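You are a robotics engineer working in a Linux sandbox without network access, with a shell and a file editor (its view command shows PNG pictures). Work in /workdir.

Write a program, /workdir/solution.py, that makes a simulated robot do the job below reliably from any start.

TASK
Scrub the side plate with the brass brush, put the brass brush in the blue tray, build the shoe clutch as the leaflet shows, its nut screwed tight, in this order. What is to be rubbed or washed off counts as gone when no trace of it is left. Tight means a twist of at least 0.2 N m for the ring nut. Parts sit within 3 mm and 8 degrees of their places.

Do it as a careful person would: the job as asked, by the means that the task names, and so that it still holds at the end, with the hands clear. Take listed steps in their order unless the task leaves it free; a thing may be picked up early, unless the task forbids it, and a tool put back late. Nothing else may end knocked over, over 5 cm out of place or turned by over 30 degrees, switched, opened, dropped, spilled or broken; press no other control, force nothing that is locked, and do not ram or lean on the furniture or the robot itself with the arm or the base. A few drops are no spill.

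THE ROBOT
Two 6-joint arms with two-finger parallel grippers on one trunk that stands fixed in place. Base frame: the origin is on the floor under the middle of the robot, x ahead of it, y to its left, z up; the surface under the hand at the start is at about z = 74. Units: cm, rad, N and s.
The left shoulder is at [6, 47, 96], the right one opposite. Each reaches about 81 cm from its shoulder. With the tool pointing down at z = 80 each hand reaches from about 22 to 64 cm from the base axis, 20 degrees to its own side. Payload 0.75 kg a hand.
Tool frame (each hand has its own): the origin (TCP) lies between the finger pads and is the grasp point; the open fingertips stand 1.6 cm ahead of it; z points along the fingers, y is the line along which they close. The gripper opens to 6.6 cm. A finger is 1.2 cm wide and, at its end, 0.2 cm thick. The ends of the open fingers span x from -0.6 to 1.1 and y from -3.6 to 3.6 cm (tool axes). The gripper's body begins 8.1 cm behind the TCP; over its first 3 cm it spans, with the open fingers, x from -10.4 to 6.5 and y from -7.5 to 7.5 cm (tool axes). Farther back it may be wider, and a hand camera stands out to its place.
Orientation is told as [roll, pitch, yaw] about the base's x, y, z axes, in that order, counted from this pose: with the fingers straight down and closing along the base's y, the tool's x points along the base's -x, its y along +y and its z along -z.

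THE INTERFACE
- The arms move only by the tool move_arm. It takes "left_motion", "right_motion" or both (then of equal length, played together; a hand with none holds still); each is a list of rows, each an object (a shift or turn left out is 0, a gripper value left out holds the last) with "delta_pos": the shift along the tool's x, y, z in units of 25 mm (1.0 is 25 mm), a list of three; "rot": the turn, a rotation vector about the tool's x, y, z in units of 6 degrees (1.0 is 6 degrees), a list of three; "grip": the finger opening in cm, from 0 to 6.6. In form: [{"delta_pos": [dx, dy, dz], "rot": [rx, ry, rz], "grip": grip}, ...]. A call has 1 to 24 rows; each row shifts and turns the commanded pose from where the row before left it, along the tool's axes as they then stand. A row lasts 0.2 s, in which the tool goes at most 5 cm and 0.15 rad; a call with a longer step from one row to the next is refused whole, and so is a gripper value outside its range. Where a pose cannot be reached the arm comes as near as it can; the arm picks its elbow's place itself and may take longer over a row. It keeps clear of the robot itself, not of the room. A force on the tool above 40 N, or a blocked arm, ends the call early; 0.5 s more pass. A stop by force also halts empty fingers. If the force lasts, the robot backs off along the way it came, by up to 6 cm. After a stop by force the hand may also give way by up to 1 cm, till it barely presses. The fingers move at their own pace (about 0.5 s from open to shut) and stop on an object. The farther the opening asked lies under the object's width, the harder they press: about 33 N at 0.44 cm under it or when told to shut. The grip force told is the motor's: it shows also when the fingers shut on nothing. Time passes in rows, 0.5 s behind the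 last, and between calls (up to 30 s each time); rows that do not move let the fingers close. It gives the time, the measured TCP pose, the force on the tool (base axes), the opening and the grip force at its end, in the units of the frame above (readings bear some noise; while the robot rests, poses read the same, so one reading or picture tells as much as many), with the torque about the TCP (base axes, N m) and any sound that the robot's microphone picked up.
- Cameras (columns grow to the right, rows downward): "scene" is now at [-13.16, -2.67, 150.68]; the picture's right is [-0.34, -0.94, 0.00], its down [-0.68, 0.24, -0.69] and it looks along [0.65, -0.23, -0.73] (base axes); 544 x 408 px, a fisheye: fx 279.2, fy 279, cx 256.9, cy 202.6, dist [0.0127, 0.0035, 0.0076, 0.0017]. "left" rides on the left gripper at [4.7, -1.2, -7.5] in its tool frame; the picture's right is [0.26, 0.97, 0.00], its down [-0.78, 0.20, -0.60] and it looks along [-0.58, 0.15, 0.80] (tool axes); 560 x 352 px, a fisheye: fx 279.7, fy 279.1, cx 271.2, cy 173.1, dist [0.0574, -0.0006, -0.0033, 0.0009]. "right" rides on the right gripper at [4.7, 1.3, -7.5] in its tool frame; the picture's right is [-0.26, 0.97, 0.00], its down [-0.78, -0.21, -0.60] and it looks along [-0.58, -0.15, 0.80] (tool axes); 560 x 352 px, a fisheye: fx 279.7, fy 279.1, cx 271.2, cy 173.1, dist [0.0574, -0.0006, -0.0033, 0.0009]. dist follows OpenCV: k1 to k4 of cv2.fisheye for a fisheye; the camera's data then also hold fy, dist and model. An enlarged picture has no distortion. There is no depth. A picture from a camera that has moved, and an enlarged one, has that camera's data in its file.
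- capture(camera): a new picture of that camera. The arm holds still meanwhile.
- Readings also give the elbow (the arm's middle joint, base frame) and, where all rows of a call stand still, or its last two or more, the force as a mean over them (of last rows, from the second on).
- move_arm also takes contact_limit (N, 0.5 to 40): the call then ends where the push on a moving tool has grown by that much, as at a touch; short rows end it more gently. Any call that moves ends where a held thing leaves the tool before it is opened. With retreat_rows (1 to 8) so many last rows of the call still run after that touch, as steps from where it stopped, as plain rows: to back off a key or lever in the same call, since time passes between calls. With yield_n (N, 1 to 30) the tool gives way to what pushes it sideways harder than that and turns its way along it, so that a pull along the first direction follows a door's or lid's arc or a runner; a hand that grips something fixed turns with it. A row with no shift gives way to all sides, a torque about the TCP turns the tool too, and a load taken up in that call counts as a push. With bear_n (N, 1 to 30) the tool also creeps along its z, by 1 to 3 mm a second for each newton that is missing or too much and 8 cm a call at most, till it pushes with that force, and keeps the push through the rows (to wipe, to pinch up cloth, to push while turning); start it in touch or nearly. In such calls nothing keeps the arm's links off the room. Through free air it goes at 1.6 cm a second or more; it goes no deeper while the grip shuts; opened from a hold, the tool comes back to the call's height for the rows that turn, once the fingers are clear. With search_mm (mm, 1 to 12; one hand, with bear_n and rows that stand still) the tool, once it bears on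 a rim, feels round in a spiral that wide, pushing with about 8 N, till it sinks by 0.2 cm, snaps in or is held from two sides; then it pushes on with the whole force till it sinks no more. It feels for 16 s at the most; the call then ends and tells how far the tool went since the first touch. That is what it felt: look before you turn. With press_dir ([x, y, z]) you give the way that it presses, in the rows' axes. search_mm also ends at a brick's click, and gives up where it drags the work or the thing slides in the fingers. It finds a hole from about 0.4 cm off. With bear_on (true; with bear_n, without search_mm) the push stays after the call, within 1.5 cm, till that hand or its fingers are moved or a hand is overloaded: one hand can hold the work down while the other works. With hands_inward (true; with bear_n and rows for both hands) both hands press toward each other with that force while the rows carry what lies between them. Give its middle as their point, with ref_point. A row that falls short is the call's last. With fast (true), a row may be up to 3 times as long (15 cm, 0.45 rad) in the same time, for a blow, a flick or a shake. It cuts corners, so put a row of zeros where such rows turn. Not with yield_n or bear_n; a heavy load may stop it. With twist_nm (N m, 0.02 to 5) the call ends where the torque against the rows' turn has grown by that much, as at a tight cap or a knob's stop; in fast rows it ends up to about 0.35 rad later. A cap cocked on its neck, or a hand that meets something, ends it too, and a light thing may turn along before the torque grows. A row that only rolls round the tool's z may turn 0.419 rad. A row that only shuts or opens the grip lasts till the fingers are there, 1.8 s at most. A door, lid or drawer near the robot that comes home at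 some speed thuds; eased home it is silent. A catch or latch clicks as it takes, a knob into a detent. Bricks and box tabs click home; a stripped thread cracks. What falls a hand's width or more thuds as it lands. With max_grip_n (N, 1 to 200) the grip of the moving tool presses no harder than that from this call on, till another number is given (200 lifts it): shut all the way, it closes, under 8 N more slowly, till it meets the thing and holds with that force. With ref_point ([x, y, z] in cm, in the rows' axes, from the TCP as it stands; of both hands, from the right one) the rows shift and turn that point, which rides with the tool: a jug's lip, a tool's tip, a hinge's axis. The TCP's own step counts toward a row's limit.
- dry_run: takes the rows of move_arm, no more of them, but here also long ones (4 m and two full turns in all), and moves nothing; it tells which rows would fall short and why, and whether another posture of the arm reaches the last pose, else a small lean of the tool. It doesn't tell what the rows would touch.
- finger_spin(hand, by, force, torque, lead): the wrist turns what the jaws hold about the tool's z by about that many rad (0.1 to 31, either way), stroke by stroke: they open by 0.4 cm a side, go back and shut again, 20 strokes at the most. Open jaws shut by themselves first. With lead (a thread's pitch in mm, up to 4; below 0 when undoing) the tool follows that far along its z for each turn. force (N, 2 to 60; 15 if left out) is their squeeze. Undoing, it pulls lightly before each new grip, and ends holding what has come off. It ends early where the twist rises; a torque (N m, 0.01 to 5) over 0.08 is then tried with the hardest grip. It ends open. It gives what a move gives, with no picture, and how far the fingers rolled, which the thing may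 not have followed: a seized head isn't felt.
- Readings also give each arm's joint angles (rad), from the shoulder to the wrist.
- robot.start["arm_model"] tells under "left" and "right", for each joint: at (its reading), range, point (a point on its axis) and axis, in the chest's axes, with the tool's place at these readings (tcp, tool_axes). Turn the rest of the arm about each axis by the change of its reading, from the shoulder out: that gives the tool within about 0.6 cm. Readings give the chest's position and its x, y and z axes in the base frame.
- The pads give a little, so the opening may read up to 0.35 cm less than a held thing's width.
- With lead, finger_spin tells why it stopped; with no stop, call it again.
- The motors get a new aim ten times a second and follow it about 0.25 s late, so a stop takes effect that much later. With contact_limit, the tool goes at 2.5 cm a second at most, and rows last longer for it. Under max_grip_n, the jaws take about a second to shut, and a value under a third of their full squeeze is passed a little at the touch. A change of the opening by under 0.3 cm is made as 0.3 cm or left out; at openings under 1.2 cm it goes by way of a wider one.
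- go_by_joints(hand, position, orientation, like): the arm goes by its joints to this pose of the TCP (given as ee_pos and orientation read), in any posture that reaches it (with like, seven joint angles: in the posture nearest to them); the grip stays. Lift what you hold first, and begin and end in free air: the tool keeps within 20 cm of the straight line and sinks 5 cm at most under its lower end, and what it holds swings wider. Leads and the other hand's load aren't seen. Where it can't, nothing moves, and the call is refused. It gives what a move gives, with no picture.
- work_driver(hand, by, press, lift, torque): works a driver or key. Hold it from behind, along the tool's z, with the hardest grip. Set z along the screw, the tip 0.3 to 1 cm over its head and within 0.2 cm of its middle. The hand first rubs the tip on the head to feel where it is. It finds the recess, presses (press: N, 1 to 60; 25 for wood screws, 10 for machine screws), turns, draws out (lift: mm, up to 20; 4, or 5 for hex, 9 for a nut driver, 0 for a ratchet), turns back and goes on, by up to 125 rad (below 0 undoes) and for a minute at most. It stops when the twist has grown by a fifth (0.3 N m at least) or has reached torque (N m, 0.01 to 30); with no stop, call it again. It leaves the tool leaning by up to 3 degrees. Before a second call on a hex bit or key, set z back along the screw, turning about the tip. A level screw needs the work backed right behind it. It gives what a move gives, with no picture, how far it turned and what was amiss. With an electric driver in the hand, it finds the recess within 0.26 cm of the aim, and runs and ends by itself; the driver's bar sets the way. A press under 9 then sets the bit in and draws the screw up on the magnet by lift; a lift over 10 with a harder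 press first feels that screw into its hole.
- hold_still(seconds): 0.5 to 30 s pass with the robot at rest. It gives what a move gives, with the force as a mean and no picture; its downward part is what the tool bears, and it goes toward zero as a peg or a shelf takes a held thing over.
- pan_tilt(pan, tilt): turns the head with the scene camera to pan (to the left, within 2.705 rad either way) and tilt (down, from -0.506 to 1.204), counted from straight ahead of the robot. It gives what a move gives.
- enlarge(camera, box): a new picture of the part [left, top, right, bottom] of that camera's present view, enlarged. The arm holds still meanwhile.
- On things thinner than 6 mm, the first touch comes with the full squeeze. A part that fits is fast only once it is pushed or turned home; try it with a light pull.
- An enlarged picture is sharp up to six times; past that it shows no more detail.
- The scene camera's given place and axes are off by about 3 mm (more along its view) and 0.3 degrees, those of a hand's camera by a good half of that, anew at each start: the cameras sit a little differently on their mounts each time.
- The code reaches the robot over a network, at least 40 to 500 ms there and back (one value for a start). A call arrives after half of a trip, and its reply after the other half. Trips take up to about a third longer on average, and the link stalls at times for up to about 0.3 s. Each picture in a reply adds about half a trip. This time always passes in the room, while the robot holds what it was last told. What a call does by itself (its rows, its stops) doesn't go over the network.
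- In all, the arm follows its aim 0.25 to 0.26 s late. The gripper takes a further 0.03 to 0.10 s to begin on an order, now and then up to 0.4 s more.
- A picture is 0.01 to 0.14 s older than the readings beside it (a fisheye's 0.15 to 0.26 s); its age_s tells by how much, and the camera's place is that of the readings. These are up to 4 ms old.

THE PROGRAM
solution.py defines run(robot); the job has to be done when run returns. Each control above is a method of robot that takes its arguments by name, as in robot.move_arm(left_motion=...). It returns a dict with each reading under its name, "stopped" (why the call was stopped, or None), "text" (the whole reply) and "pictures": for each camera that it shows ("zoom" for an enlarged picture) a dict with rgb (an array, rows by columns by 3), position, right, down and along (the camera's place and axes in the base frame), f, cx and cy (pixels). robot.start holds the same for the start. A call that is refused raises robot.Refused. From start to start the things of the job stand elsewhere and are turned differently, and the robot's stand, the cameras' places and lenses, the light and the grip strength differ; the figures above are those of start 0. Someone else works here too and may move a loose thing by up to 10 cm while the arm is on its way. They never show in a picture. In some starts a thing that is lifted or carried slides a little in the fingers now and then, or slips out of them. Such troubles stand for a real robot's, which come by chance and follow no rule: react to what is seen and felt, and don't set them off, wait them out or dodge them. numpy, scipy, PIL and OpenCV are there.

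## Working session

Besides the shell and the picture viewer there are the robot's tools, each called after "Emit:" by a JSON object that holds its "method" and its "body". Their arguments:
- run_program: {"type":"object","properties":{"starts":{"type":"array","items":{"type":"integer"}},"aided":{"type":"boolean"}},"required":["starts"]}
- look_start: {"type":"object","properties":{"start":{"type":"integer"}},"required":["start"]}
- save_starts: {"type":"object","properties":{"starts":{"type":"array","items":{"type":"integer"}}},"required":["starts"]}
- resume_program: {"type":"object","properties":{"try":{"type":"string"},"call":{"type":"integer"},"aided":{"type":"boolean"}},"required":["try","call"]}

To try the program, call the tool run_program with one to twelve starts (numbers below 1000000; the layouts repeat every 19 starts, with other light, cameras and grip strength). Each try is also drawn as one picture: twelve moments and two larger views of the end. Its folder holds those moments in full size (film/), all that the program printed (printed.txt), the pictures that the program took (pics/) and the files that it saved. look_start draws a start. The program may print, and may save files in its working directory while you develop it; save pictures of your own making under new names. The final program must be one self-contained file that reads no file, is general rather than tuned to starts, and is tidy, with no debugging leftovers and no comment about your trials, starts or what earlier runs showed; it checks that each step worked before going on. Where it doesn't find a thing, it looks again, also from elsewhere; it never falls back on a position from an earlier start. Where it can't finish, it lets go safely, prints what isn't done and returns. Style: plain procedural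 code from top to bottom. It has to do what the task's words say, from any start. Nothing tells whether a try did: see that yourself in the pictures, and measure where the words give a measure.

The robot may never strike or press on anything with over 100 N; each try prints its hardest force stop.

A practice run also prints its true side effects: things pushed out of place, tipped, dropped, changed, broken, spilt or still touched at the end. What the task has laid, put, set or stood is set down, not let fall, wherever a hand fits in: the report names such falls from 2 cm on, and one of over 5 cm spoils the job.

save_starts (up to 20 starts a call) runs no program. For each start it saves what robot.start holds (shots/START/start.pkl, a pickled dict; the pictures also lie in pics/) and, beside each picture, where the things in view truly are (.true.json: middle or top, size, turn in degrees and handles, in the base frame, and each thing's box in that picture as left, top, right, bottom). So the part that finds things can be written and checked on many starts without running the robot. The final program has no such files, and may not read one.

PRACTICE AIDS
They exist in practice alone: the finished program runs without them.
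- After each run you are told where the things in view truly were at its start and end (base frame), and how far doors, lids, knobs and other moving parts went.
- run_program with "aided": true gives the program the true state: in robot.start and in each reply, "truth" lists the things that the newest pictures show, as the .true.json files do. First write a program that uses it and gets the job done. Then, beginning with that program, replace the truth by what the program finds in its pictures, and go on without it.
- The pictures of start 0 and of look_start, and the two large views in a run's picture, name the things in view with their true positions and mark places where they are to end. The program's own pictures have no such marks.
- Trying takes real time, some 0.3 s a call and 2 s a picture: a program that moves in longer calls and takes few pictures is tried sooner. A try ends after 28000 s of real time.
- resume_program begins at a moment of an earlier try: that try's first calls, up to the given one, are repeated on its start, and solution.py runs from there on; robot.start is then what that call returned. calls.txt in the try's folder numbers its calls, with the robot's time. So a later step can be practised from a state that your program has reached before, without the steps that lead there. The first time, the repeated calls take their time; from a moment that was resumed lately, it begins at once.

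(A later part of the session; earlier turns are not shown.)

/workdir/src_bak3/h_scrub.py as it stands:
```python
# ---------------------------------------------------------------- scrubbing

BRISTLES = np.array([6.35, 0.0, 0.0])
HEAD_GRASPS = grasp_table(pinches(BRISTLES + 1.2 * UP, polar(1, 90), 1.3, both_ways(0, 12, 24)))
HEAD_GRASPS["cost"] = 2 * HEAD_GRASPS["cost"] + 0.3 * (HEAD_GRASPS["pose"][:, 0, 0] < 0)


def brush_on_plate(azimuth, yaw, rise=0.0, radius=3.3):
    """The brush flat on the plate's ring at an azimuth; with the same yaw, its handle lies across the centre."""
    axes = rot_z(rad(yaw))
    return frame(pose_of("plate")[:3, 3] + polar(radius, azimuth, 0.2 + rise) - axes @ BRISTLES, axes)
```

```bash
cd /workdir; cat src/g_hands.py src/h_scrub.py
```

```text
# ---------------------------------------------------------------- looking, taking and putting down

CLEAR_ENOUGH = {"shoe": 0.55, "nut": 0.5, "plate": 0.45, "drum": 0.45, "holder": 0.42, "brush": 0.42, "tray": 0.35}


def hand_mask(picture, clouds):
    mask = np.zeros(picture["rgb"].shape[:2], np.uint8)
    for points in clouds:
        cv2.fillConvexPoly(mask, cv2.convexHull(np.round(project(picture, points)).astype(np.int32)), 1)
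    return cv2.dilate(mask, np.ones((9, 9)))


def hand_picture(robot, hand, point, radius):
    arm, tool = arms[hand], tool_pose(hand)
    picture = zoom(robot, hand, seen_from(arm["lens"], tool @ arm["mount"]), point, radius)
    picture["mask"] = hand_mask(picture, apply(tool, finger_points(arm["width"])))
    return picture


def orange_only(picture):
    """A picture that shows nothing but the outline of what is orange."""
    red, blue = tints(picture)
    level = 40 + 160 * np.clip((red - 0.32) / 0.16, 0, 1) * np.clip((-blue - 0.12) / 0.15, 0, 1)
    return dict({key: value for key, value in picture.items() if isinstance(key, str)}, rgb=np.dstack([level] * 3))


def see_thing(picture, hand, name, reach):
    """Where a thing that lies within reach of its expected place appears in a hand's picture."""
    (thing, pose), middle = world[name], middle_of(name)
    others = things_near(middle, thing["radius"], but=[name, "board", "surroundings"]) + [hand_as_thing(other(hand))]
    nearer = unit(picture["position"] - middle) * min(reach / 2, 1.2)
    best = fit(picture, thing, [shifted(pose, k * nearer) for k in ((-1, 0, 1) if reach > 1 else (0,))], reach, others)
    if best[1] < 0.6 or thing is BRUSH and reach > 1:
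        turns = [O, *np.eye(3) * rad(6), *np.eye(3) * rad(-6)]
        guesses = [shifted(turned_about(pose, middle, vector), k * nearer) for vector in turns for k in (-1, 0, 1)]
        fits = [best, fit(picture, thing, guesses, reach + 1.2, others, keep=6)]
        if thing is BRUSH:
            outline, _ = fit(orange_only(picture), thing, guesses, reach + 1.2, others, keep=6)
            fits.append(refine(picture, thing, outline, others, (4, 3, 2, 2), (0.5, 0.05)))
        best = max(fits, key=lambda found: found[1] - 0.05 * abs(apply(found[0], thing["middle"]) - middle)[2])
    if best[1] < CLEAR_ENOUGH[thing["name"]]:
        raise Failed(f"the {name} is not where it was seen")
    return best[0]


def see_load(picture, hand):
    """Find how the held thing lies in the hand; it may have slid, or swung about the pads."""
    check_load(hand)
    arm = arms[hand]
    thing, view = world[arm["holds"]][0], seen_from(picture, arm["mount"])
    slack = (0.3, 0.1, 0.3, 0.02, 0.25, 0.03) if thing is BRUSH else (0.4, 0.2, 0.4, 0.1, 0.25, 0.15)
    best = fit(view, thing, [arm["in_hand"]], 0.4, (), slack)
    if best[1] < 0.6:
        guesses = [turned_about(arm["in_hand"], TIP, rad([0, swing, spin]))
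                   for swing in range(-36, 37, 9) for spin in ((0,) if thing is BRUSH else (-10, 0, 10))]
        best = max(best, fit(view, thing, guesses, 1.0, (), slack, 5), key=lambda found: found[1] - 0.05 * (found is not best))
    if best[1] < 0.35:
        raise Failed(f"the {arm['holds']} is not clear to see in the {hand} hand")
    arm["in_hand"] = best[0]
    carry_along(hand)


def look_at_load(robot, hand):
    name = arms[hand]["holds"]
    point = (middle_of(name) + apply(tool_pose(hand), TIP)) / 2
    see_load(hand_picture(robot, hand, point, world[name][0]["radius"] + 1.5), hand)


def look_at(robot, hand, fixture, reach=0.4):
    """Find where the hand truly is by a thing that stands still, and how its load lies in it."""
    load = arms[hand]["holds"]
    picture = hand_picture(robot, hand, (middle_of(fixture) + middle_of(load or fixture)) / 2, 9)
    if load:
        see_load(picture, hand)
    correct_hand(hand, pose_of(fixture) @ inverse(see_thing(picture, hand, fixture, reach)) @ tool_pose(hand))


def viewpoint(hand, tool):
    """A pose drawn back along the camera's line of sight till the hand and its load are well clear."""
    away, points = unit(0.35 * UP - (tool @ arms[hand]["mount"])[:3, 2]), hand_points(hand)
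    things = things_near(tool[:3, 3], 25, but=[arms[hand]["holds"]])
    poses = [shifted(tool, distance * away) for distance in range(3, 13)]
    return next((pose for pose in poses if gap_to(things, apply(pose, points)).min() > 2), poses[-1])


def go(robot, hand, tool, opening=None):
    move(robot, hand, straight(tool_pose(hand), tool), opening)


def load_to(hand, pose):
    """The tool pose that brings the load to a pose, if the arm can get there."""
    tool = pose @ inverse(arms[hand]["in_hand"])
    if joint_room(hand, tool) < -0.1:
        raise Failed(f"the {arms[hand]['holds']} lies so in the hand that its place is out of reach")
    return tool


def close_on(robot, hand, name, grasp):
    """Bring the fingers around a thing by sight, and shut them on it."""
    arm, thing = arms[hand], world[name][0]

    def look(reach):
        point = (middle_of(name) + apply(pose_of(name) @ grasp["pose"], TIP)) / 2
        seen = see_thing(hand_picture(robot, hand, point, thing["radius"] + reach + 1), hand, name, reach)
        if hand_with(name):
            correct_hand(hand, pose_of(name) @ inverse(seen) @ tool_pose(hand))
        else:
            too_high = apply(seen, thing["middle"])[2] - middle_of(name)[2]
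            if abs(too_high - arm["offset"][2]) > 2.2:
                raise Failed(f"the {name} is not where it was seen")
            world[name] = (thing, raised_by(seen, -too_high))
            correct_hand(hand, raised_by(tool_pose(hand), -too_high))
        return pose_of(name) @ grasp["pose"]

    arm["tried"].append(pose_of(name) @ grasp["pose"])
    travel(robot, hand, backed_off(pose_of(name) @ grasp["pose"], STAND_OFF), opening_for(grasp["width"]))
    go(robot, hand, backed_off(look(2.5), 2.2))
    tool = look(0.7)
    for _ in range(3):
        follow(robot, hand, straight(tool_pose(hand), tool))
        tool = look(0.5)
        beside, above = norm((tool_pose(hand) - tool)[:2, 3]), (tool_pose(hand) - tool)[2, 3]
        if beside < 0.3 and -0.25 < above < 0.1:
            break
    if norm((tool_pose(hand) - tool)[:3, 3]) > 0.9:
        raise Failed(f"the fingers do not get around the {name}")
    in_hand, expected = inverse(tool_pose(hand)) @ pose_of(name), inverse(grasp["pose"])
    if grasp["dip"]:
        follow(robot, hand, straight(tool_pose(hand), shifted(tool, -grasp["dip"] * pose_of(name)[:3, 2]), 0.3))
    set_grip(robot, hand, 0)
    if not -0.7 < arm["width"] - grasp["width"] < 0.4:
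        raise Failed(f"the fingers shut to {arm['width']:.1f} cm on the {name}")
    arm.update(holds=name, taken_at=tool, in_hand=shifted(expected, (in_hand - expected)[:3, 3] * [1, 0, 1]))


def lift_clear(robot, hand):
    """Lift the load straight up, and off the pins or the shaft if it is on them."""
    thing, pose = world[arms[hand]["holds"]]
    rise, tool = 2.5, tool_pose(hand)
    if norm((pose - pose_of("holder"))[:2, 3]) < 2.5:
        top = pose_of("holder")[2, 3] + (PIN_TOP if thing is SHOE else SHAFT_TOP)
        rise = max(1.0, top + 1.2 - apply(pose, thing["skin"])[:, 2].min())
    move(robot, hand, [raised_by(tool, height) for height in (0.2, 0.5, *np.linspace(0.9, rise, int(rise / 0.8) + 1))])


def take(robot, hand, name, grasp):
    park(robot, other(hand))
    close_on(robot, hand, name, grasp)
    lift_clear(robot, hand)
    look_at_load(robot, hand)


def let_go(robot, hand, play=1.4):
    """Open the fingers by so much and draw them back."""
    arm = arms[hand]
    arm["holds"] = None
    set_grip(robot, hand, arm["width"] + play)
    away = [raised_by(backed_off(tool_pose(hand), back), 0.5) for back in (3.5, 2.0, 0.5)]
    follow(robot, hand, straight(tool_pose(hand), next((pose for pose in away if joint_room(hand, pose) > -0.1), away[-1])))


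def put_down(robot, hand, pose):
    """Set the load down in a pose, aiming lower till the soft arm shows that it rests."""
    arm = arms[hand]
    travel(robot, hand, raised_by(pose, 2.5) @ inverse(arm["in_hand"]))
    with contextlib.suppress(Failed):
        look_at_load(robot, hand)
    go(robot, hand, raised_by(pose, 1.2) @ inverse(arm["in_hand"]))
    for depth in (0.5, 1.1):
        aim = raised_by(pose, -depth) @ inverse(arm["in_hand"])
        if not follow(robot, hand, straight(tool_pose(hand), aim, 0.5)) or (tool_pose(hand) - aim)[2, 3] > 0.25:
            break
    check_load(hand)
    world[arm["holds"]] = (world[arm["holds"]][0], pose)
    let_go(robot, hand)


def set_aside(robot, hand):
    """Put the load upright on a free spot, or else back where it was taken."""
    arm, name = arms[hand], arms[hand]["holds"]
    spots, grasp = free_spots(name), grasp_table([[(inverse(arm["in_hand"]), arm["width"], 0.0)]])
    way = 0.01 * norm(spots[:, :3, 3] - (pose_of(name)[:3, 3] + apply(pose_of("board"), [-8, 0, 0])) / 2, axis=1)
    best = np.argsort(way - reach_ease(hand, spots @ grasp["pose"][0], 3.0))[:60]
    merit, spot = max((grasp_ease(hand, name, spots[s], grasp)[0] - way[s], s) for s in best)
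    back = brought_to_rest(world[name][0], arm["taken_at"] @ arm["in_hand"], -UP, things_near(O, np.inf, but=[name]))
    put_down(robot, hand, spots[spot] if merit > -0.5 else back)


def free_hand(robot, hand):
    """After a trouble, set down what a hand still holds, or else open it and draw it back."""
    if arms[hand]["holds"] and not has_lost_load(hand):
        lift_clear(robot, hand)
        set_aside(robot, hand)
    elif arms[hand]["holds"] or not is_parked(hand):
        let_go(robot, hand, 0.8)


def hand_over(robot, name, giver, give, pose, take_grasp):
    """Pass a thing from hand to hand in the air. Gives the hand that has it."""
    take(robot, giver, name, give)
    travel(robot, giver, load_to(giver, pose))
    look_at_load(robot, giver)
    close_on(robot, other(giver), name, take_grasp)
    let_go(robot, giver)
    park(robot, giver)
    look_at_load(robot, other(giver))
    return other(giver)


def look_from_hand(robot, hand, point, pitch):
    """Look over the bench from above with a hand's camera, for what the head cannot see."""
    park(robot, other(hand))
    tool = frame(axes=tool_axes(bearing(hand, point), pitch))
    camera = tool @ arms[hand]["mount"]
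    travel(robot, hand, raised(hand, shifted(tool, point - 36 * camera[:3, 2] - camera[:3, 3]), 92), OPEN)
    view = (lambda place, radius: hand_picture(robot, hand, place, radius)), []
    overview = view[0](point, 40)
    with contextlib.suppress(Failed):
        correct_hand(hand, pose_of("holder") @ inverse(see_thing(overview, hand, "holder", 3.5)) @ tool_pose(hand))
        overview = seen_from(overview, tool_pose(hand) @ arms[hand]["mount"])
    return view, overview


def search_for(robot, name):
    """If the survey has missed a thing, look again: on the holder, where it was last, and from the hands."""
    if not missing([name]):
        return
    view = head_view(robot)
    find_on_holder(view, name)
    centres = [middle_of("holder") + UP] + ([apply(last_seen[name], LOOSE[name]["middle"])] if name in last_seen else [])
    for centre in centres:
        if missing([name]) and name != "brush":
            centre[2] = BOARD_Z + (5 if norm((centre - middle_of("holder"))[:2]) < 5 else 1)
            find_at(view, [name], [centre] + [centre + polar(3.5, a) for a in range(0, 360, 60)])
    for (x, y), hand in itertools.product(((9, 0), (9, 20), (-8, 12)), HANDS):
        if missing([name]):
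            side = np.sign(SHOULDERS[hand][1])
            find_loose(*look_from_hand(robot, hand, apply(pose_of("board"), [x, side * y, 1]), rad(5)))
    if missing([name]):
        raise Failed(f"the {name} is nowhere to be seen")


def fetch(robot, name, goals, grasps, rise, hands=HANDS):
    """Get a thing into a hand that can bring it to one of the goals. Gives that hand and goal."""
    for _ in range(4):
        merit, hand, grasp, pose, is_goal = plan_move(name, goals, grasps, rise, hands)
        if merit < -0.1 and world[name][0]["name"] in GRASPS_WHEN_FALLEN:
            other_merit, moves, goal = plan_hand_over(name, goals, grasps, rise, hands)
            if other_merit > max(merit, -0.3):
                hand = hand_over(robot, name, *moves)
                if goal is not None:
                    return hand, goal
                set_aside(robot, hand)
                continue
        if merit < -0.7:
            raise Failed(f"no hand can take the {name} where it is to go")
        take(robot, hand, name, grasp)
        if is_goal:
            arms[hand]["tried"].append(pose @ grasp["pose"])
            return hand, pose
        put_down(robot, hand, pose)
    raise Failed(f"the {name} was set down and taken again to no avail")


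# ---------------------------------------------------------------- scrubbing

SECTORS = np.arange(30, 390, 60)
scrubbing = dict(owed=np.full(len(SECTORS), 2), radii=[4.0, 3.9, 3.5, 4.2, 3.7, 4.0, 3.4], rust_tint=None)
done = set()


def brush_on_plate(azimuth, yaw, rise, side=0.0):
    """The bristles on the plate's ring at an azimuth; with the same yaw, the handle lies across the centre."""
    axes = rot_z(rad(yaw))
    point = pose_of("plate")[:3, 3] + polar(scrubbing["radii"][0], azimuth, 0.2 + rise) + polar(side, azimuth + 90)
    return frame(point - axes @ BRISTLES, axes)


def plate_face(robot):
    """Points of the plate's face as the head sees them, with their tint (red against blue) and brightness in %."""
    picture = zoom(robot, "scene", head["lens"], middle_of("plate"), 7)
    pose, quality = fit(picture, PLATE, spun(PLATE, pose_of("plate")), 1.5, (), (0.5, 0.5, 0.1, 0.02, 0.02, 0.1))
    if quality < CLEAR_ENOUGH["plate"] or lean_of(pose) > rad(5):
        raise Failed("the plate does not lie as it did")
    world["plate"] = (PLATE, pose)
    grid = np.array(list(itertools.product(np.arange(-4.6, 4.7, 0.1), np.arange(-4.6, 4.7, 0.1), [0.2])))
    from_holes = norm(grid[:, None, :2] - np.array(HOLES["plate"])[:, :2], axis=2).min(1)
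    points = apply(pose, grid[(np.abs(norm(grid, axis=1) - 3.35) < 1.15) & (from_holes > 0.8)])
    logs = 100 * np.log(cv2.GaussianBlur(picture["rgb"].astype(np.float32), (0, 0), 2.5) + 1)
    colours = sample(logs, project(picture, points)[None])[0]
    return points - pose[:3, 3], colours[:, 0] - colours[:, 2], colours.mean(1)


def rusty_sectors(robot):
    """Which sectors of the plate show rust: browner than bare steel, or darker than their surroundings."""
    points, tint, brightness = plate_face(robot)
    x, y = points[:, :2].T
    terms, keep = np.c_[np.ones(len(x)), x, y, x * x, x * y, y * y], np.ones(len(x), bool)
    for _ in range(4):
        shade = brightness - terms @ np.linalg.lstsq(terms[keep], brightness[keep], rcond=None)[0]
        keep = shade > -2
    rusty = (tint > min(scrubbing["rust_tint"] - 15, np.percentile(tint, 10) + 3)) | (shade < -4)
    off = np.abs(wrap(np.degrees(np.arctan2(y, x))[rusty] - SECTORS[:, None], 360))
    return (off < 36).sum(1) >= 15


def scrub_sector(robot, hand, azimuth, yaw):
    """Feel for the plate with the bristles and rub to and fro along its ring."""
    def tool(rise, side=0.0):
        return brush_on_plate(azimuth, yaw, rise, side) @ inverse(arms[hand]["in_hand"])

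    move(robot, hand, by_joints(hand, tool_pose(hand), tool(1.2)))
    look_at(robot, hand, "plate", 0.8)
    for depth in (0.45, 0.85, 1.25):
        follow(robot, hand, straight(tool_pose(hand), tool(-depth), 0.6))
        touch = (tool_pose(hand) - tool(0))[2, 3]
        if touch + depth > 0.3:
            break
    check_load(hand)
    rubbed = follow(robot, hand, [tool(touch - 0.4, side) for side in 2.4 * np.sin(np.pi / 3 * np.arange(1, 25))])
    check_load(hand)
    go(robot, hand, raised_by(tool_pose(hand), 1.5))
    return rubbed


def scrub_plate(robot):
    """Scrub sector by sector, round after round, till each has had a further pass after it looked clean."""
    for name in ("plate", "brush"):
        search_for(robot, name)
    if lean_of(pose_of("plate")) > rad(5):
        return put_down(robot, *fetch(robot, "plate", free_spots("plate"), FLAT_PLATE_GRASPS, 3.0))
    if scrubbing["rust_tint"] is None:
        scrubbing["rust_tint"] = np.median(plate_face(robot)[1])
    goals = [brush_on_plate(a, a, 0.5) for a in range(0, 360, 30)]
    hand, _ = fetch(robot, "brush", goals, SCRUBBING_GRASP, 3.0, [min(HANDS, key=lambda h: norm(SHOULDERS[h] - middle_of("plate")))])
    owed, radii = scrubbing["owed"], scrubbing["radii"]

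    def tool(azimuth, yaw, rise):
        return brush_on_plate(azimuth, yaw, rise) @ inverse(arms[hand]["in_hand"])

    neutral = min(range(0, 360, 3), key=lambda a: abs(joints_for(hand, as_read(hand, tool(a, a, 0)))[5]))
    angles = wrap(SECTORS - neutral, 360)
    while owed.any() and len(radii) > 1:
        for count, k in enumerate([k for k in np.argsort(angles) if owed[k]]):
            azimuth, yaw = neutral + angles[k], neutral + np.clip(angles[k], -158, 158)
            if not count:
                travel(robot, hand, tool(azimuth, yaw, 3.0))
                look_at(robot, hand, "plate", 2.5)
            owed[k] -= scrub_sector(robot, hand, azimuth, yaw)
        travel(robot, hand, shifted(tool(neutral, neutral, 5.0), [-4, 16 * np.sign(SHOULDERS[hand][1]), 0]))
        owed[rusty_sectors(robot)] = 2
        radii.pop(0)
    done.add("scrubbing")


def brush_is_in_tray():
    """Whether the brush was laid in the tray and has not been seen elsewhere since."""
    if "brush laid" not in done or "brush" not in world:
        return "brush laid" in done
    x, y, z = apply(inverse(pose_of("tray")) @ pose_of("brush"), [(-8.5, 0, 1.7), (8.5, 0, 1.7)]).T
    return not hand_with("brush") and np.abs(x).max() < 11 and np.abs(y).max() < 3.6 and z.max() < 4


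def stow_brush(robot):
    search_for(robot, "brush")
    goals = [pose_of("tray") @ frame((0, 0, 0.45), rot_z(rad(a)) @ rot_y(rad(-3))) for a in (0, 180)]
    hand = hand_with("brush")
    if hand:
        goal = max(goals, key=lambda goal: joint_room(hand, goal @ inverse(arms[hand]["in_hand"])))
    else:
        hand, goal = fetch(robot, "brush", goals, GRASPS["brush"], 4.0)
    travel(robot, hand, load_to(hand, raised_by(goal, 4)))
    look_at(robot, hand, "tray", 2.0)
    put_down(robot, hand, goal)
    done.add("brush laid")
```

```bash
cd /workdir; cat src/i_build.py src/y_main.py log_tail.py build.py fake.py
```

```text
# ---------------------------------------------------------------- building the clutch

DRUM_WEB, SHAFT_STEP, THREAD_PITCH, TIGHT = 2.45, 8.04, 0.175, 0.25


def at_height(goal, z):
    return raised_by(goal, pose_of("holder")[2, 3] + z - goal[2, 3])


def misfit(name, goal):
    """How far beside and how far above their places the holes of a part are, at the worst."""
    holes = HOLES[world[name][0]["name"]]
    error = apply(pose_of(name), holes) - apply(goal, holes)
    return norm(error[:, :2], axis=1).max(), error[:, 2].max()


def hover(robot, hand, goal, look, tolerance):
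    """Bring the load to a pose in free air, correcting by sight till its holes are in line."""
    for _ in range(5):
        settle(robot, hand, load_to(hand, goal))
        look()
        if misfit(arms[hand]["holds"], goal)[0] < tolerance:
            break


def sink(robot, hand, goal, look):
    """Lower the load straight down, then if need be toward the goal and harder. Gives whether it went down."""
    name = arms[hand]["holds"]
    for extra in (0.0, 0.3):
        aim = raised_by(goal, -extra) if extra else raised_by(pose_of(name), (goal - pose_of(name))[2, 3])
        follow(robot, hand, straight(tool_pose(hand), load_to(hand, aim), 0.35))
        look()
        if misfit(name, goal)[1] < 0.3:
            return True
    return False


def slip_over(robot, hand, goal, top, depth, look, tolerance=0.07):
    """Bring the holes of the load over pins that end at height top, and so deep onto them."""
    for _ in range(4):
        hover(robot, hand, at_height(goal, top + 0.4), look, tolerance)
        if sink(robot, hand, at_height(goal, top - depth), look):
            return
        follow(robot, hand, [raised_by(tool_pose(hand), 0.5)])
    raise Failed(f"the {arms[hand]['holds']} does not go on")


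def approach_holder(robot, hand, goal):
    travel(robot, hand, viewpoint(hand, load_to(hand, goal)))
    look_at(robot, hand, "holder", 2.5)
    travel(robot, hand, load_to(hand, goal))
    look_at(robot, hand, "holder", 0.8)


def check_seat(robot, hand, name, seat):
    """Look whether a part that was let go lies in its seat, and count it as built if so."""
    count_as_built(name, seat)
    picture = hand_picture(robot, hand, middle_of("holder"), 7)
    seen, _ = fit(picture, *world["holder"][:1], [pose_of("holder")], 0.8, (), (0.5, 0.05))
    count_as_loose(name)
    picture = seen_from(picture, pose_of("holder") @ inverse(seen) @ camera_pose(picture))
    world[name] = (LOOSE[name], see_thing(picture, hand, name, 0.8))
    beside, above = misfit(name, seat)
    if beside > 0.2 or above > 0.2:
        raise Failed(f"the {name} lies {beside:.1f} cm beside and {above:.1f} cm above its seat")
    count_as_built(name, seat)


def fit_shoe(robot):
    loose = [name for name in SHOES if name in world]
    name = min(loose, key=lambda name: norm(middle_of(name) - middle_of("holder"))) if loose else missing(SHOES)[0]
    search_for(robot, name)
    if name in built:
        return
    hand, goal = fetch(robot, name, [raised_by(seat, 0.6) for seat in seats_for(name)], GRASPS["shoe"], 3.0)

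    def look():
        look_at(robot, hand, "holder")

    approach_holder(robot, hand, at_height(goal, PIN_TOP + 1.3))
    slip_over(robot, hand, goal, PIN_TOP, 0.7, look)
    if not any(sink(robot, hand, goal, look) for _ in range(3)):
        raise Failed(f"the {name} does not go on its second pin")
    let_go(robot, hand, 0.7)
    check_seat(robot, hand, name, at_height(goal, DISC_TOP))


def fit_plate(robot):
    hand, goal = fetch(robot, "plate", [on_holder(PIN_TOP - 0.35, a) for a in (0, 120, 240)], GRASPS["plate"], 6.0)

    def look():
        look_at(robot, hand, "holder")

    approach_holder(robot, hand, at_height(goal, SHAFT_TOP + 1.0))
    hover(robot, hand, at_height(goal, SHAFT_TOP + 0.5), look, 0.3)
    go(robot, hand, load_to(hand, at_height(goal, PIN_TOP + 1.5)))
    look()
    slip_over(robot, hand, goal, PIN_TOP, 0.55, look)
    let_go(robot, hand, 0.7)
    check_seat(robot, hand, "plate", at_height(goal, PLATE_SEAT))


def look_from_head(robot, hand):
    """Find where the hand truly is by its load, seen from the head; its height is taken as known."""
    arm, tool = arms[hand], tool_pose(hand)
    thing, pose = world[arm["holds"]]
    picture = zoom(robot, "scene", head["lens"], middle_of(arm["holds"]) - 3 * UP, 11)
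    picture["mask"] = hand_mask(picture, [*apply(tool, finger_points(arm["width"])), apply(tool, BODY)])
    seen, quality = fit(picture, thing, [pose], 1.5, (), (0.5, 0.5, 0.5, 0.06, 0.06, 0.001))
    if quality < 0.35:
        raise Failed(f"the {arm['holds']} is not clear to see")
    middle = on_plane(picture, project(picture, apply(seen, thing["middle"])), middle_of(arm["holds"])[2])
    correct_hand(hand, posed_at(thing, middle, seen[:3, :3]) @ inverse(arm["in_hand"]))


def fit_drum(robot):
    hand, goal = fetch(robot, "drum", [on_holder(DRUM_SEAT, a) for a in range(0, 360, 10)], GRASPS["drum"], 7.5)

    def look():
        look_at_load(robot, hand)
        look_from_head(robot, hand)

    travel(robot, hand, load_to(hand, at_height(goal, SHAFT_TOP + 1.2)))
    look()
    slip_over(robot, hand, goal, SHAFT_TOP - DRUM_WEB + 0.3, 1.3, look, 0.12)
    for z in (SHAFT_STEP - DRUM_WEB - 0.9, DRUM_SEAT):
        if not any(sink(robot, hand, at_height(goal, z), look) for _ in range(3)):
            break
    let_go(robot, hand)
    check_seat(robot, hand, "drum", goal)


def fit_nut(robot):
    """Set the nut on the end of the shaft, till it rests on the thread."""
    goals = [on_holder(THREAD_TOP + NUT_HEIGHT / 2, a) @ posed_at(NUT, O, way) for a in range(0, 360, 10) for way in (UPRIGHT, OVERTURNED)]
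    hand, goal = fetch(robot, "nut", goals, GRASPS["nut"], 2.5)
    if goal[2, 2] < 0:
        flip = posed_at(NUT, NUT["middle"], OVERTURNED)
        goal, arms[hand]["in_hand"] = goal @ flip, arms[hand]["in_hand"] @ flip
        carry_along(hand)

    def look():
        look_at(robot, hand, "holder")

    approach_holder(robot, hand, at_height(goal, SHAFT_TOP + 1.6))
    slip_over(robot, hand, goal, SHAFT_TOP, 0.7, look)
    let_go(robot, hand)
    check_seat(robot, hand, "nut", goal)


def longest_stroke(nut):
    """The hand and grasp that can turn the nut farthest at one go, and the nut's yaw at both ends."""
    yaws, strokes = rad(np.arange(-270, 270, 3)), []
    poses = np.array([frame(nut[:3, 3], rot_z(yaw)) for yaw in yaws])
    things = things_near(nut[:3, 3], 30, but=["nut"])
    for hand, (grasp, _, _) in itertools.product(HANDS, pinches(0.7 * UP, polar(1, 0), 0, (33, 40, 45, 50, 55))):
        fingers, body = hand_gaps(poses @ grasp, OPEN, things)
        elbow = joints_for(hand, as_read(hand, poses @ grasp))[:, 2]
        free = (joint_room(hand, poses @ grasp) > 0.03) & (elbow > 0.6) & (fingers > 0.2) & (body > 1.5)
        for is_free, run in itertools.groupby(range(len(yaws)), free.__getitem__):
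            run = list(run)[:50]
            if is_free:
                strokes.append((len(run) - 10 * grasp[2, 2] - 10 * (grasp[2, 0] > 0), hand, grasp, yaws[run[-1]], yaws[run[0]]))
    if not strokes:
        raise Failed("no hand can turn the nut")
    return max(strokes, key=lambda stroke: stroke[0])[1:]


def screw_nut(robot):
    """Turn the nut down stroke by stroke, about its own axis, till it is tight."""
    height = built.pop("nut")[1][2, 3] if "nut" in built else pose_of("nut")[2, 3] - pose_of("holder")[2, 3]
    world.update(holder=(assembly_shape(), pose_of("holder")), nut=(NUT, on_holder(height)))
    hand, grasp, first, last = longest_stroke(on_holder(NUT_SEAT))
    arm, advance, errors = arms[hand], THREAD_PITCH * (first - last) / (2 * np.pi), {}

    def nut_at(yaw, z):
        return frame(on_holder(z)[:3, 3], rot_z(yaw))

    def stroke(*ends):
        """The way between two places of the nut (yaw, height); the arm's error differs from end to end."""
        read = []
        for yaw, z in ends:
            arm.update(errors.get(yaw, {}))
            read.append(as_read(hand, nut_at(yaw, z) @ grasp) @ inverse(grasp))
        return [as_true(hand, between(*read, share) @ grasp) for share in np.linspace(0, 1, int((first - last) / 0.135) + 2)[1:]]

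    def look(yaw):
        look_at(robot, hand, "holder", 0.6 if yaw in errors else 1.5)
        errors[yaw] = dict(offset=arm["offset"], twist=arm["twist"])

    use_hand(robot, hand)
    travel(robot, hand, backed_off(nut_at(first, height) @ grasp, 3.0), 4.6)
    look_at(robot, hand, "holder", 2.5)
    go(robot, hand, nut_at(first, height) @ grasp)
    for count in range(45):
        world["nut"] = (NUT, nut_at(first, height))
        for _ in range(3):
            look(first)
            if norm((tool_pose(hand) - pose_of("nut") @ grasp)[:3, 3]) < 0.2:
                break
            follow(robot, hand, [pose_of("nut") @ grasp])
        set_grip(robot, hand, 0)
        arm.update(holds="nut", in_hand=inverse(grasp))
        free = follow(robot, hand, stroke((first, height - 0.05), (last, height - advance - 0.1)), twist_nm=0.3)
        if free:
            look(last)
            height = pose_of("nut")[2, 3] - pose_of("holder")[2, 3]
            misfit("nut", nut_at(last, NUT_SEAT))
        arm["holds"] = None
        set_grip(robot, hand, 4.6)
        if not free:
            break
        move(robot, hand, stroke((last, height + 0.1), (first, height)))
    let_go(robot, hand, 0.4)


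# ---------------------------------------------------------------- the job

def get_ready(robot):
    wake_arms(robot)
    for hand in HANDS:
        move(robot, hand, by_joints(hand, tool_pose(hand), park_pose(hand)), OPEN)
        if arms[hand]["calibration"] < 0.8:
            calibrate_camera(hand, robot.capture(camera=hand)["pictures"][hand])
    robot.pan_tilt(pan=0.03, tilt=0.9)
    head["lens"] = robot.capture(camera="scene")["pictures"]["scene"]


def clear_view(robot):
    for hand in HANDS:
        park(robot, hand)
    survey(robot)


# ---- development only
import pickle, time as _time, os as _os
_LOG = open("log.txt", "w"); _N = [0, 0.0]
np.set_printoptions(precision=2, suppress=True, linewidth=200)
def say(*a):
    print(f"[{_N[0]} {_N[1]:.0f}]", *a, file=_LOG, flush=True)
class Spy:
    def __init__(s, r): s.r = r; s.start = r.start; s.Refused = r.Refused; s.last = r.start
    def __getattr__(s, n):
        def call(**k):
            rep = getattr(s.r, n)(**k); _N[0] += 1; _N[1] = rep.get("t", _N[1])
            if "left_ee_pos" in rep: s.last = rep
            odd = [l for l in rep["text"].split("\n") if not l.startswith(("left_", "right_", "t:", "chest", "head pan", "truth")) and "joints allow" not in l and n not in ("enlarge", "capture")]
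            if rep.get("stopped") or odd: say("  !", n, rep.get("stopped"), " | ".join(odd)[:400])
            return rep
        return call
def _state(): return dict(arms={h: {k: v for k, v in a.items() if k != "lens"} for h, a in arms.items()}, world={n: (t["name"], p) for n, (t, p) in world.items()}, built={n: (t["name"], p) for n, (t, p) in built.items()})
_zoom = zoom
def zoom(robot, camera, lens, point, radius):
    p = _zoom(robot, camera, lens, point, radius); p["n"] = _N[0]
    q = {k: v for k, v in p.items() if k != "rgb"}; q["jpg"] = cv2.imencode(".jpg", p["rgb"], [1, 97])[1]
    with open("looks.pkl", "ab") as f: pickle.dump(dict(n=_N[0], camera=camera, pic=q, state=_state()), f)
    return p
_fit = fit
def fit(picture, thing, guesses, reach, *a, **k):
    pose, q = _fit(picture, thing, guesses, reach, *a, **k)
    g = min(guesses, key=lambda g: norm(g - pose))
    if "mask" in picture: say("    fit", thing["name"], f"q{q:.2f}", "d", apply(pose, thing["middle"]) - apply(g, thing["middle"]), "r", np.degrees(turn_vector(pose @ inverse(g))).round(1), len(guesses))
    with open("looks.pkl", "ab") as f: pickle.dump(dict(fit=picture.get("n"), name=thing["name"], pose=inverse(camera_pose(picture)) @ pose, q=q), f)
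    return pose, q
_follow = follow
def follow(robot, hand, path, opening=None, **o):
    a = arms[hand]; w0 = a["way"].copy(); s = tool_pose(hand); ok = _follow(robot, hand, path, opening, **o); T = tool_pose(hand)
    dq = (joints_for(hand, a["read"]) - joints_for(hand, as_read(hand, path[-1]))) * 1000
    say("  move", hand[0], len(path), "to", path[-1][:3, 3], "by", path[-1][:3, 3] - s[:3, 3], "err", T[:3, 3] - path[-1][:3, 3], "dq", " ".join(f"{d:.0f}{'*' if x != y else ''}" for d, x, y in zip(dq, w0, a["way"])), "F", np.round(robot.last[hand + "_contact_force"]), f"w{a['width']:.2f} e{joints_for(hand, a['read'])[2]:.2f} tz{robot.last[hand + '_torque'][2]:.2f}", "" if ok else "STOP")
    return ok
def _traced(name, show=None):
    f = globals()[name]
    def g(*a, **k):
        say(name, *[x for x in a if isinstance(x, (str, float, int))]); t = _time.process_time()
        try: r = f(*a, **k)
        except Failed as e: say(name, "FAILED", e); raise
        if show: say("   ->", name, show(a, r), f"cpu{_time.process_time() - t:.1f}")
        return r
    globals()[name] = g
def _pit(T): return f"p{np.degrees(np.arccos(-T[2, 2])):.0f}{'f' if T[2, 0] > .1 else ''}"
_traced("plan_move", lambda a, r: "none" if not r[1] else f"{r[1]} merit {r[0]:.2f} {_pit(pose_of(a[0]) @ r[2]['pose'])}>{_pit(r[3] @ r[2]['pose'])} to {r[3][:3, 3]} yaw {np.degrees(yaw_of(r[3])):.0f} goal {r[4]}")
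_traced("survey", lambda a, r: {n: (middle_of(n).round(1).tolist(), round(np.degrees(lean_of(pose_of(n))))) for n in world if n not in ("surroundings",)})
_traced("take", lambda a, r: f"w {arms[a[1]]['width']} of {a[3]['width']} in hand d {apply(arms[a[1]]['in_hand'] @ a[3]['pose'], TIP) - TIP} r {np.degrees(turn_vector(arms[a[1]]['in_hand'] @ a[3]['pose'])).round(1)}")
_traced("longest_stroke", lambda a, r: f"{r[0]} {_pit(r[1])} {np.degrees(r[2:])}")
for _n in ("put_down", "let_go", "park", "check_seat", "slip_over", "sink", "approach_holder"): _traced(_n)
_correct = correct_hand
def correct_hand(hand, T):
    _correct(hand, T); a = arms[hand]; say("    hand", hand[0], "off", a["offset"], "twist", np.degrees(turn_vector(a["twist"])).round(1), "band", (a["band"] * 1000).round())
_misfit = misfit
def misfit(name, goal):
    r = _misfit(name, goal); holes = HOLES[world[name][0]["name"]]
    say("    misfit", f"z{goal[2, 3] - BOARD_Z:.2f}", *(apply(pose_of(name), holes) - apply(goal, holes)), "r", np.degrees(turn_vector(pose_of(name) @ inverse(goal))).round(1))
    return r
import glob,sys
src=''.join(open(f).read() for f in sorted(glob.glob('/workdir/src/[a-y]_*.py')))
for f in sys.argv[1:]: src+='\n'+open(f).read()
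open('/workdir/solution.py','w').write(src.rstrip()+'\n')
print(len(src.split('\n')),'lines')
"""Offline stand-in: ideal kinematics, blank pictures, fits return their guess."""
import sys,os,pickle,glob,time,numpy as np
from scipy.spatial.transform import Rotation
os.makedirs('/tmp/fake',exist_ok=True); os.chdir('/tmp/fake')
for f in ('looks.pkl',):
    if os.path.exists(f): os.remove(f)
i=int(sys.argv[1]); G={}
exec(compile(open('/workdir/solution.py').read(),'solution.py','exec'),G)
g=type('g',(),{'__getattr__':lambda s,k:G[k]})()
start=pickle.load(open(f'/workdir/shots/{i}/start.pkl','rb'))
pics=[e.get('pic',e) for e in pickle.load(open(sorted(glob.glob(f'/workdir/runs/00[67]_start{i%19}/log.pkl'))[-1],'rb'))]
class R:
    class Refused(Exception): pass
    def __init__(s):
        s.start=start; s.t=0; s.calls=0; s.pics=0
        s.T={h:g.frame(start[h+'_ee_pos'],Rotation.from_euler('xyz',start[h+'_orientation']).as_matrix()@g.TOOL_DOWN) for h in g.HANDS}; s.w={h:6.6 for h in g.HANDS}
    def reply(s,text='',**k):
        s.calls+=1; s.t+=.3; r=dict(t=s.t,stopped=None,text=text,**k)
        for h,T in s.T.items():
            q=g.joints_for(h,T)+np.array([1.5,10,-1,-1,6,5])*0e-3; T=g.pose_for(h,q)
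            r.update({h+'_ee_pos':T[:3,3].tolist(),h+'_orientation':Rotation.from_matrix(T[:3,:3]@g.TOOL_DOWN).as_euler('xyz').tolist(),h+'_grip_width':s.w[h],h+'_contact_force':[0,0,0],h+'_torque':[0,0,0],h+'_grip_force':0})
        return r
    def move_arm(s,**k):
        text=''; n=0
        for h in g.HANDS:
            rows=k.get(h+'_motion',[]); assert len(rows)<=24; n=max(n,len(rows))
            for row in rows:
                d=np.array(row.get('delta_pos',[0,0,0]))*2.5; w=np.array(row.get('rot',[0,0,0]))*np.radians(6); m=3 if k.get('fast') else 1
                assert np.linalg.norm(d)<=5*m and np.linalg.norm(w)<=.15*m,(d,w)
                s.T[h]=s.T[h]@g.frame(d,g.turn(w)); q=g.joints_for(h,s.T[h])
                if (q<g.JOINT_LOW-.2).any() or (q>g.JOINT_HIGH+.1).any() or q[2]<.01: text='out of reach'; print('REACH',h,q.round(2))
                if 'grip' in row:
                    s.w[h]=row['grip']
                    if row['grip']==0:
                        tip=g.apply(s.T[h],g.TIP); n_=min((x for x in g.world if x in g.LOOSE),key=lambda x:g.gap_to([g.world[x]],tip[None])[0])
                        s.w[h]=dict(shoe=2.35,plate=2.8,drum=3.8,nut=2.6,brush=1.3)[g.world[n_][0]['name']]
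        s.t+=.2*n+.5; return s.reply(text)
    def pan_tilt(s,**k): return s.reply()
    def hold_still(s,seconds): s.t+=seconds; return s.reply()
    def capture(s,camera): s.pics+=1; return s.reply(pictures={camera:pics[0] if camera=='scene' else start['pictures'][camera]})
    def enlarge(s,camera,box): s.pics+=1; return s.reply(pictures={'zoom':dict(pics[1],f=400.,rgb=pics[1]['rgb'].copy())})
real=G['survey']; done=[]
def survey(robot):
    if done: r.pics+=5; return
    done.append(1); z=G['zoom']
    G['zoom']=lambda robot,camera,lens,point,radius: pics[1] if radius>40 else min(pics[1:],key=lambda p:np.abs(g.project(p,point)-272).max() if p is not pics[1] else 272-radius*p['f']/100*.8)
    real(robot); G['zoom']=z
    G['fit']=lambda picture,thing,guesses,*a,**k:(guesses[len(guesses)//2],.8)
    G['refine']=lambda picture,thing,pose,*a,**k:(pose,.8)
G['survey']=survey
if len(sys.argv)>2: exec(sys.argv[2],G)
r=R(); t0=time.time(); G['run'](r); print('sim',round(r.t),'calls',r.calls,'pics',r.pics,'cpu',round(time.time()-t0),'real min',round((2.3*(r.t+time.time()-t0)+.3*r.calls+2*r.pics)/60))
```

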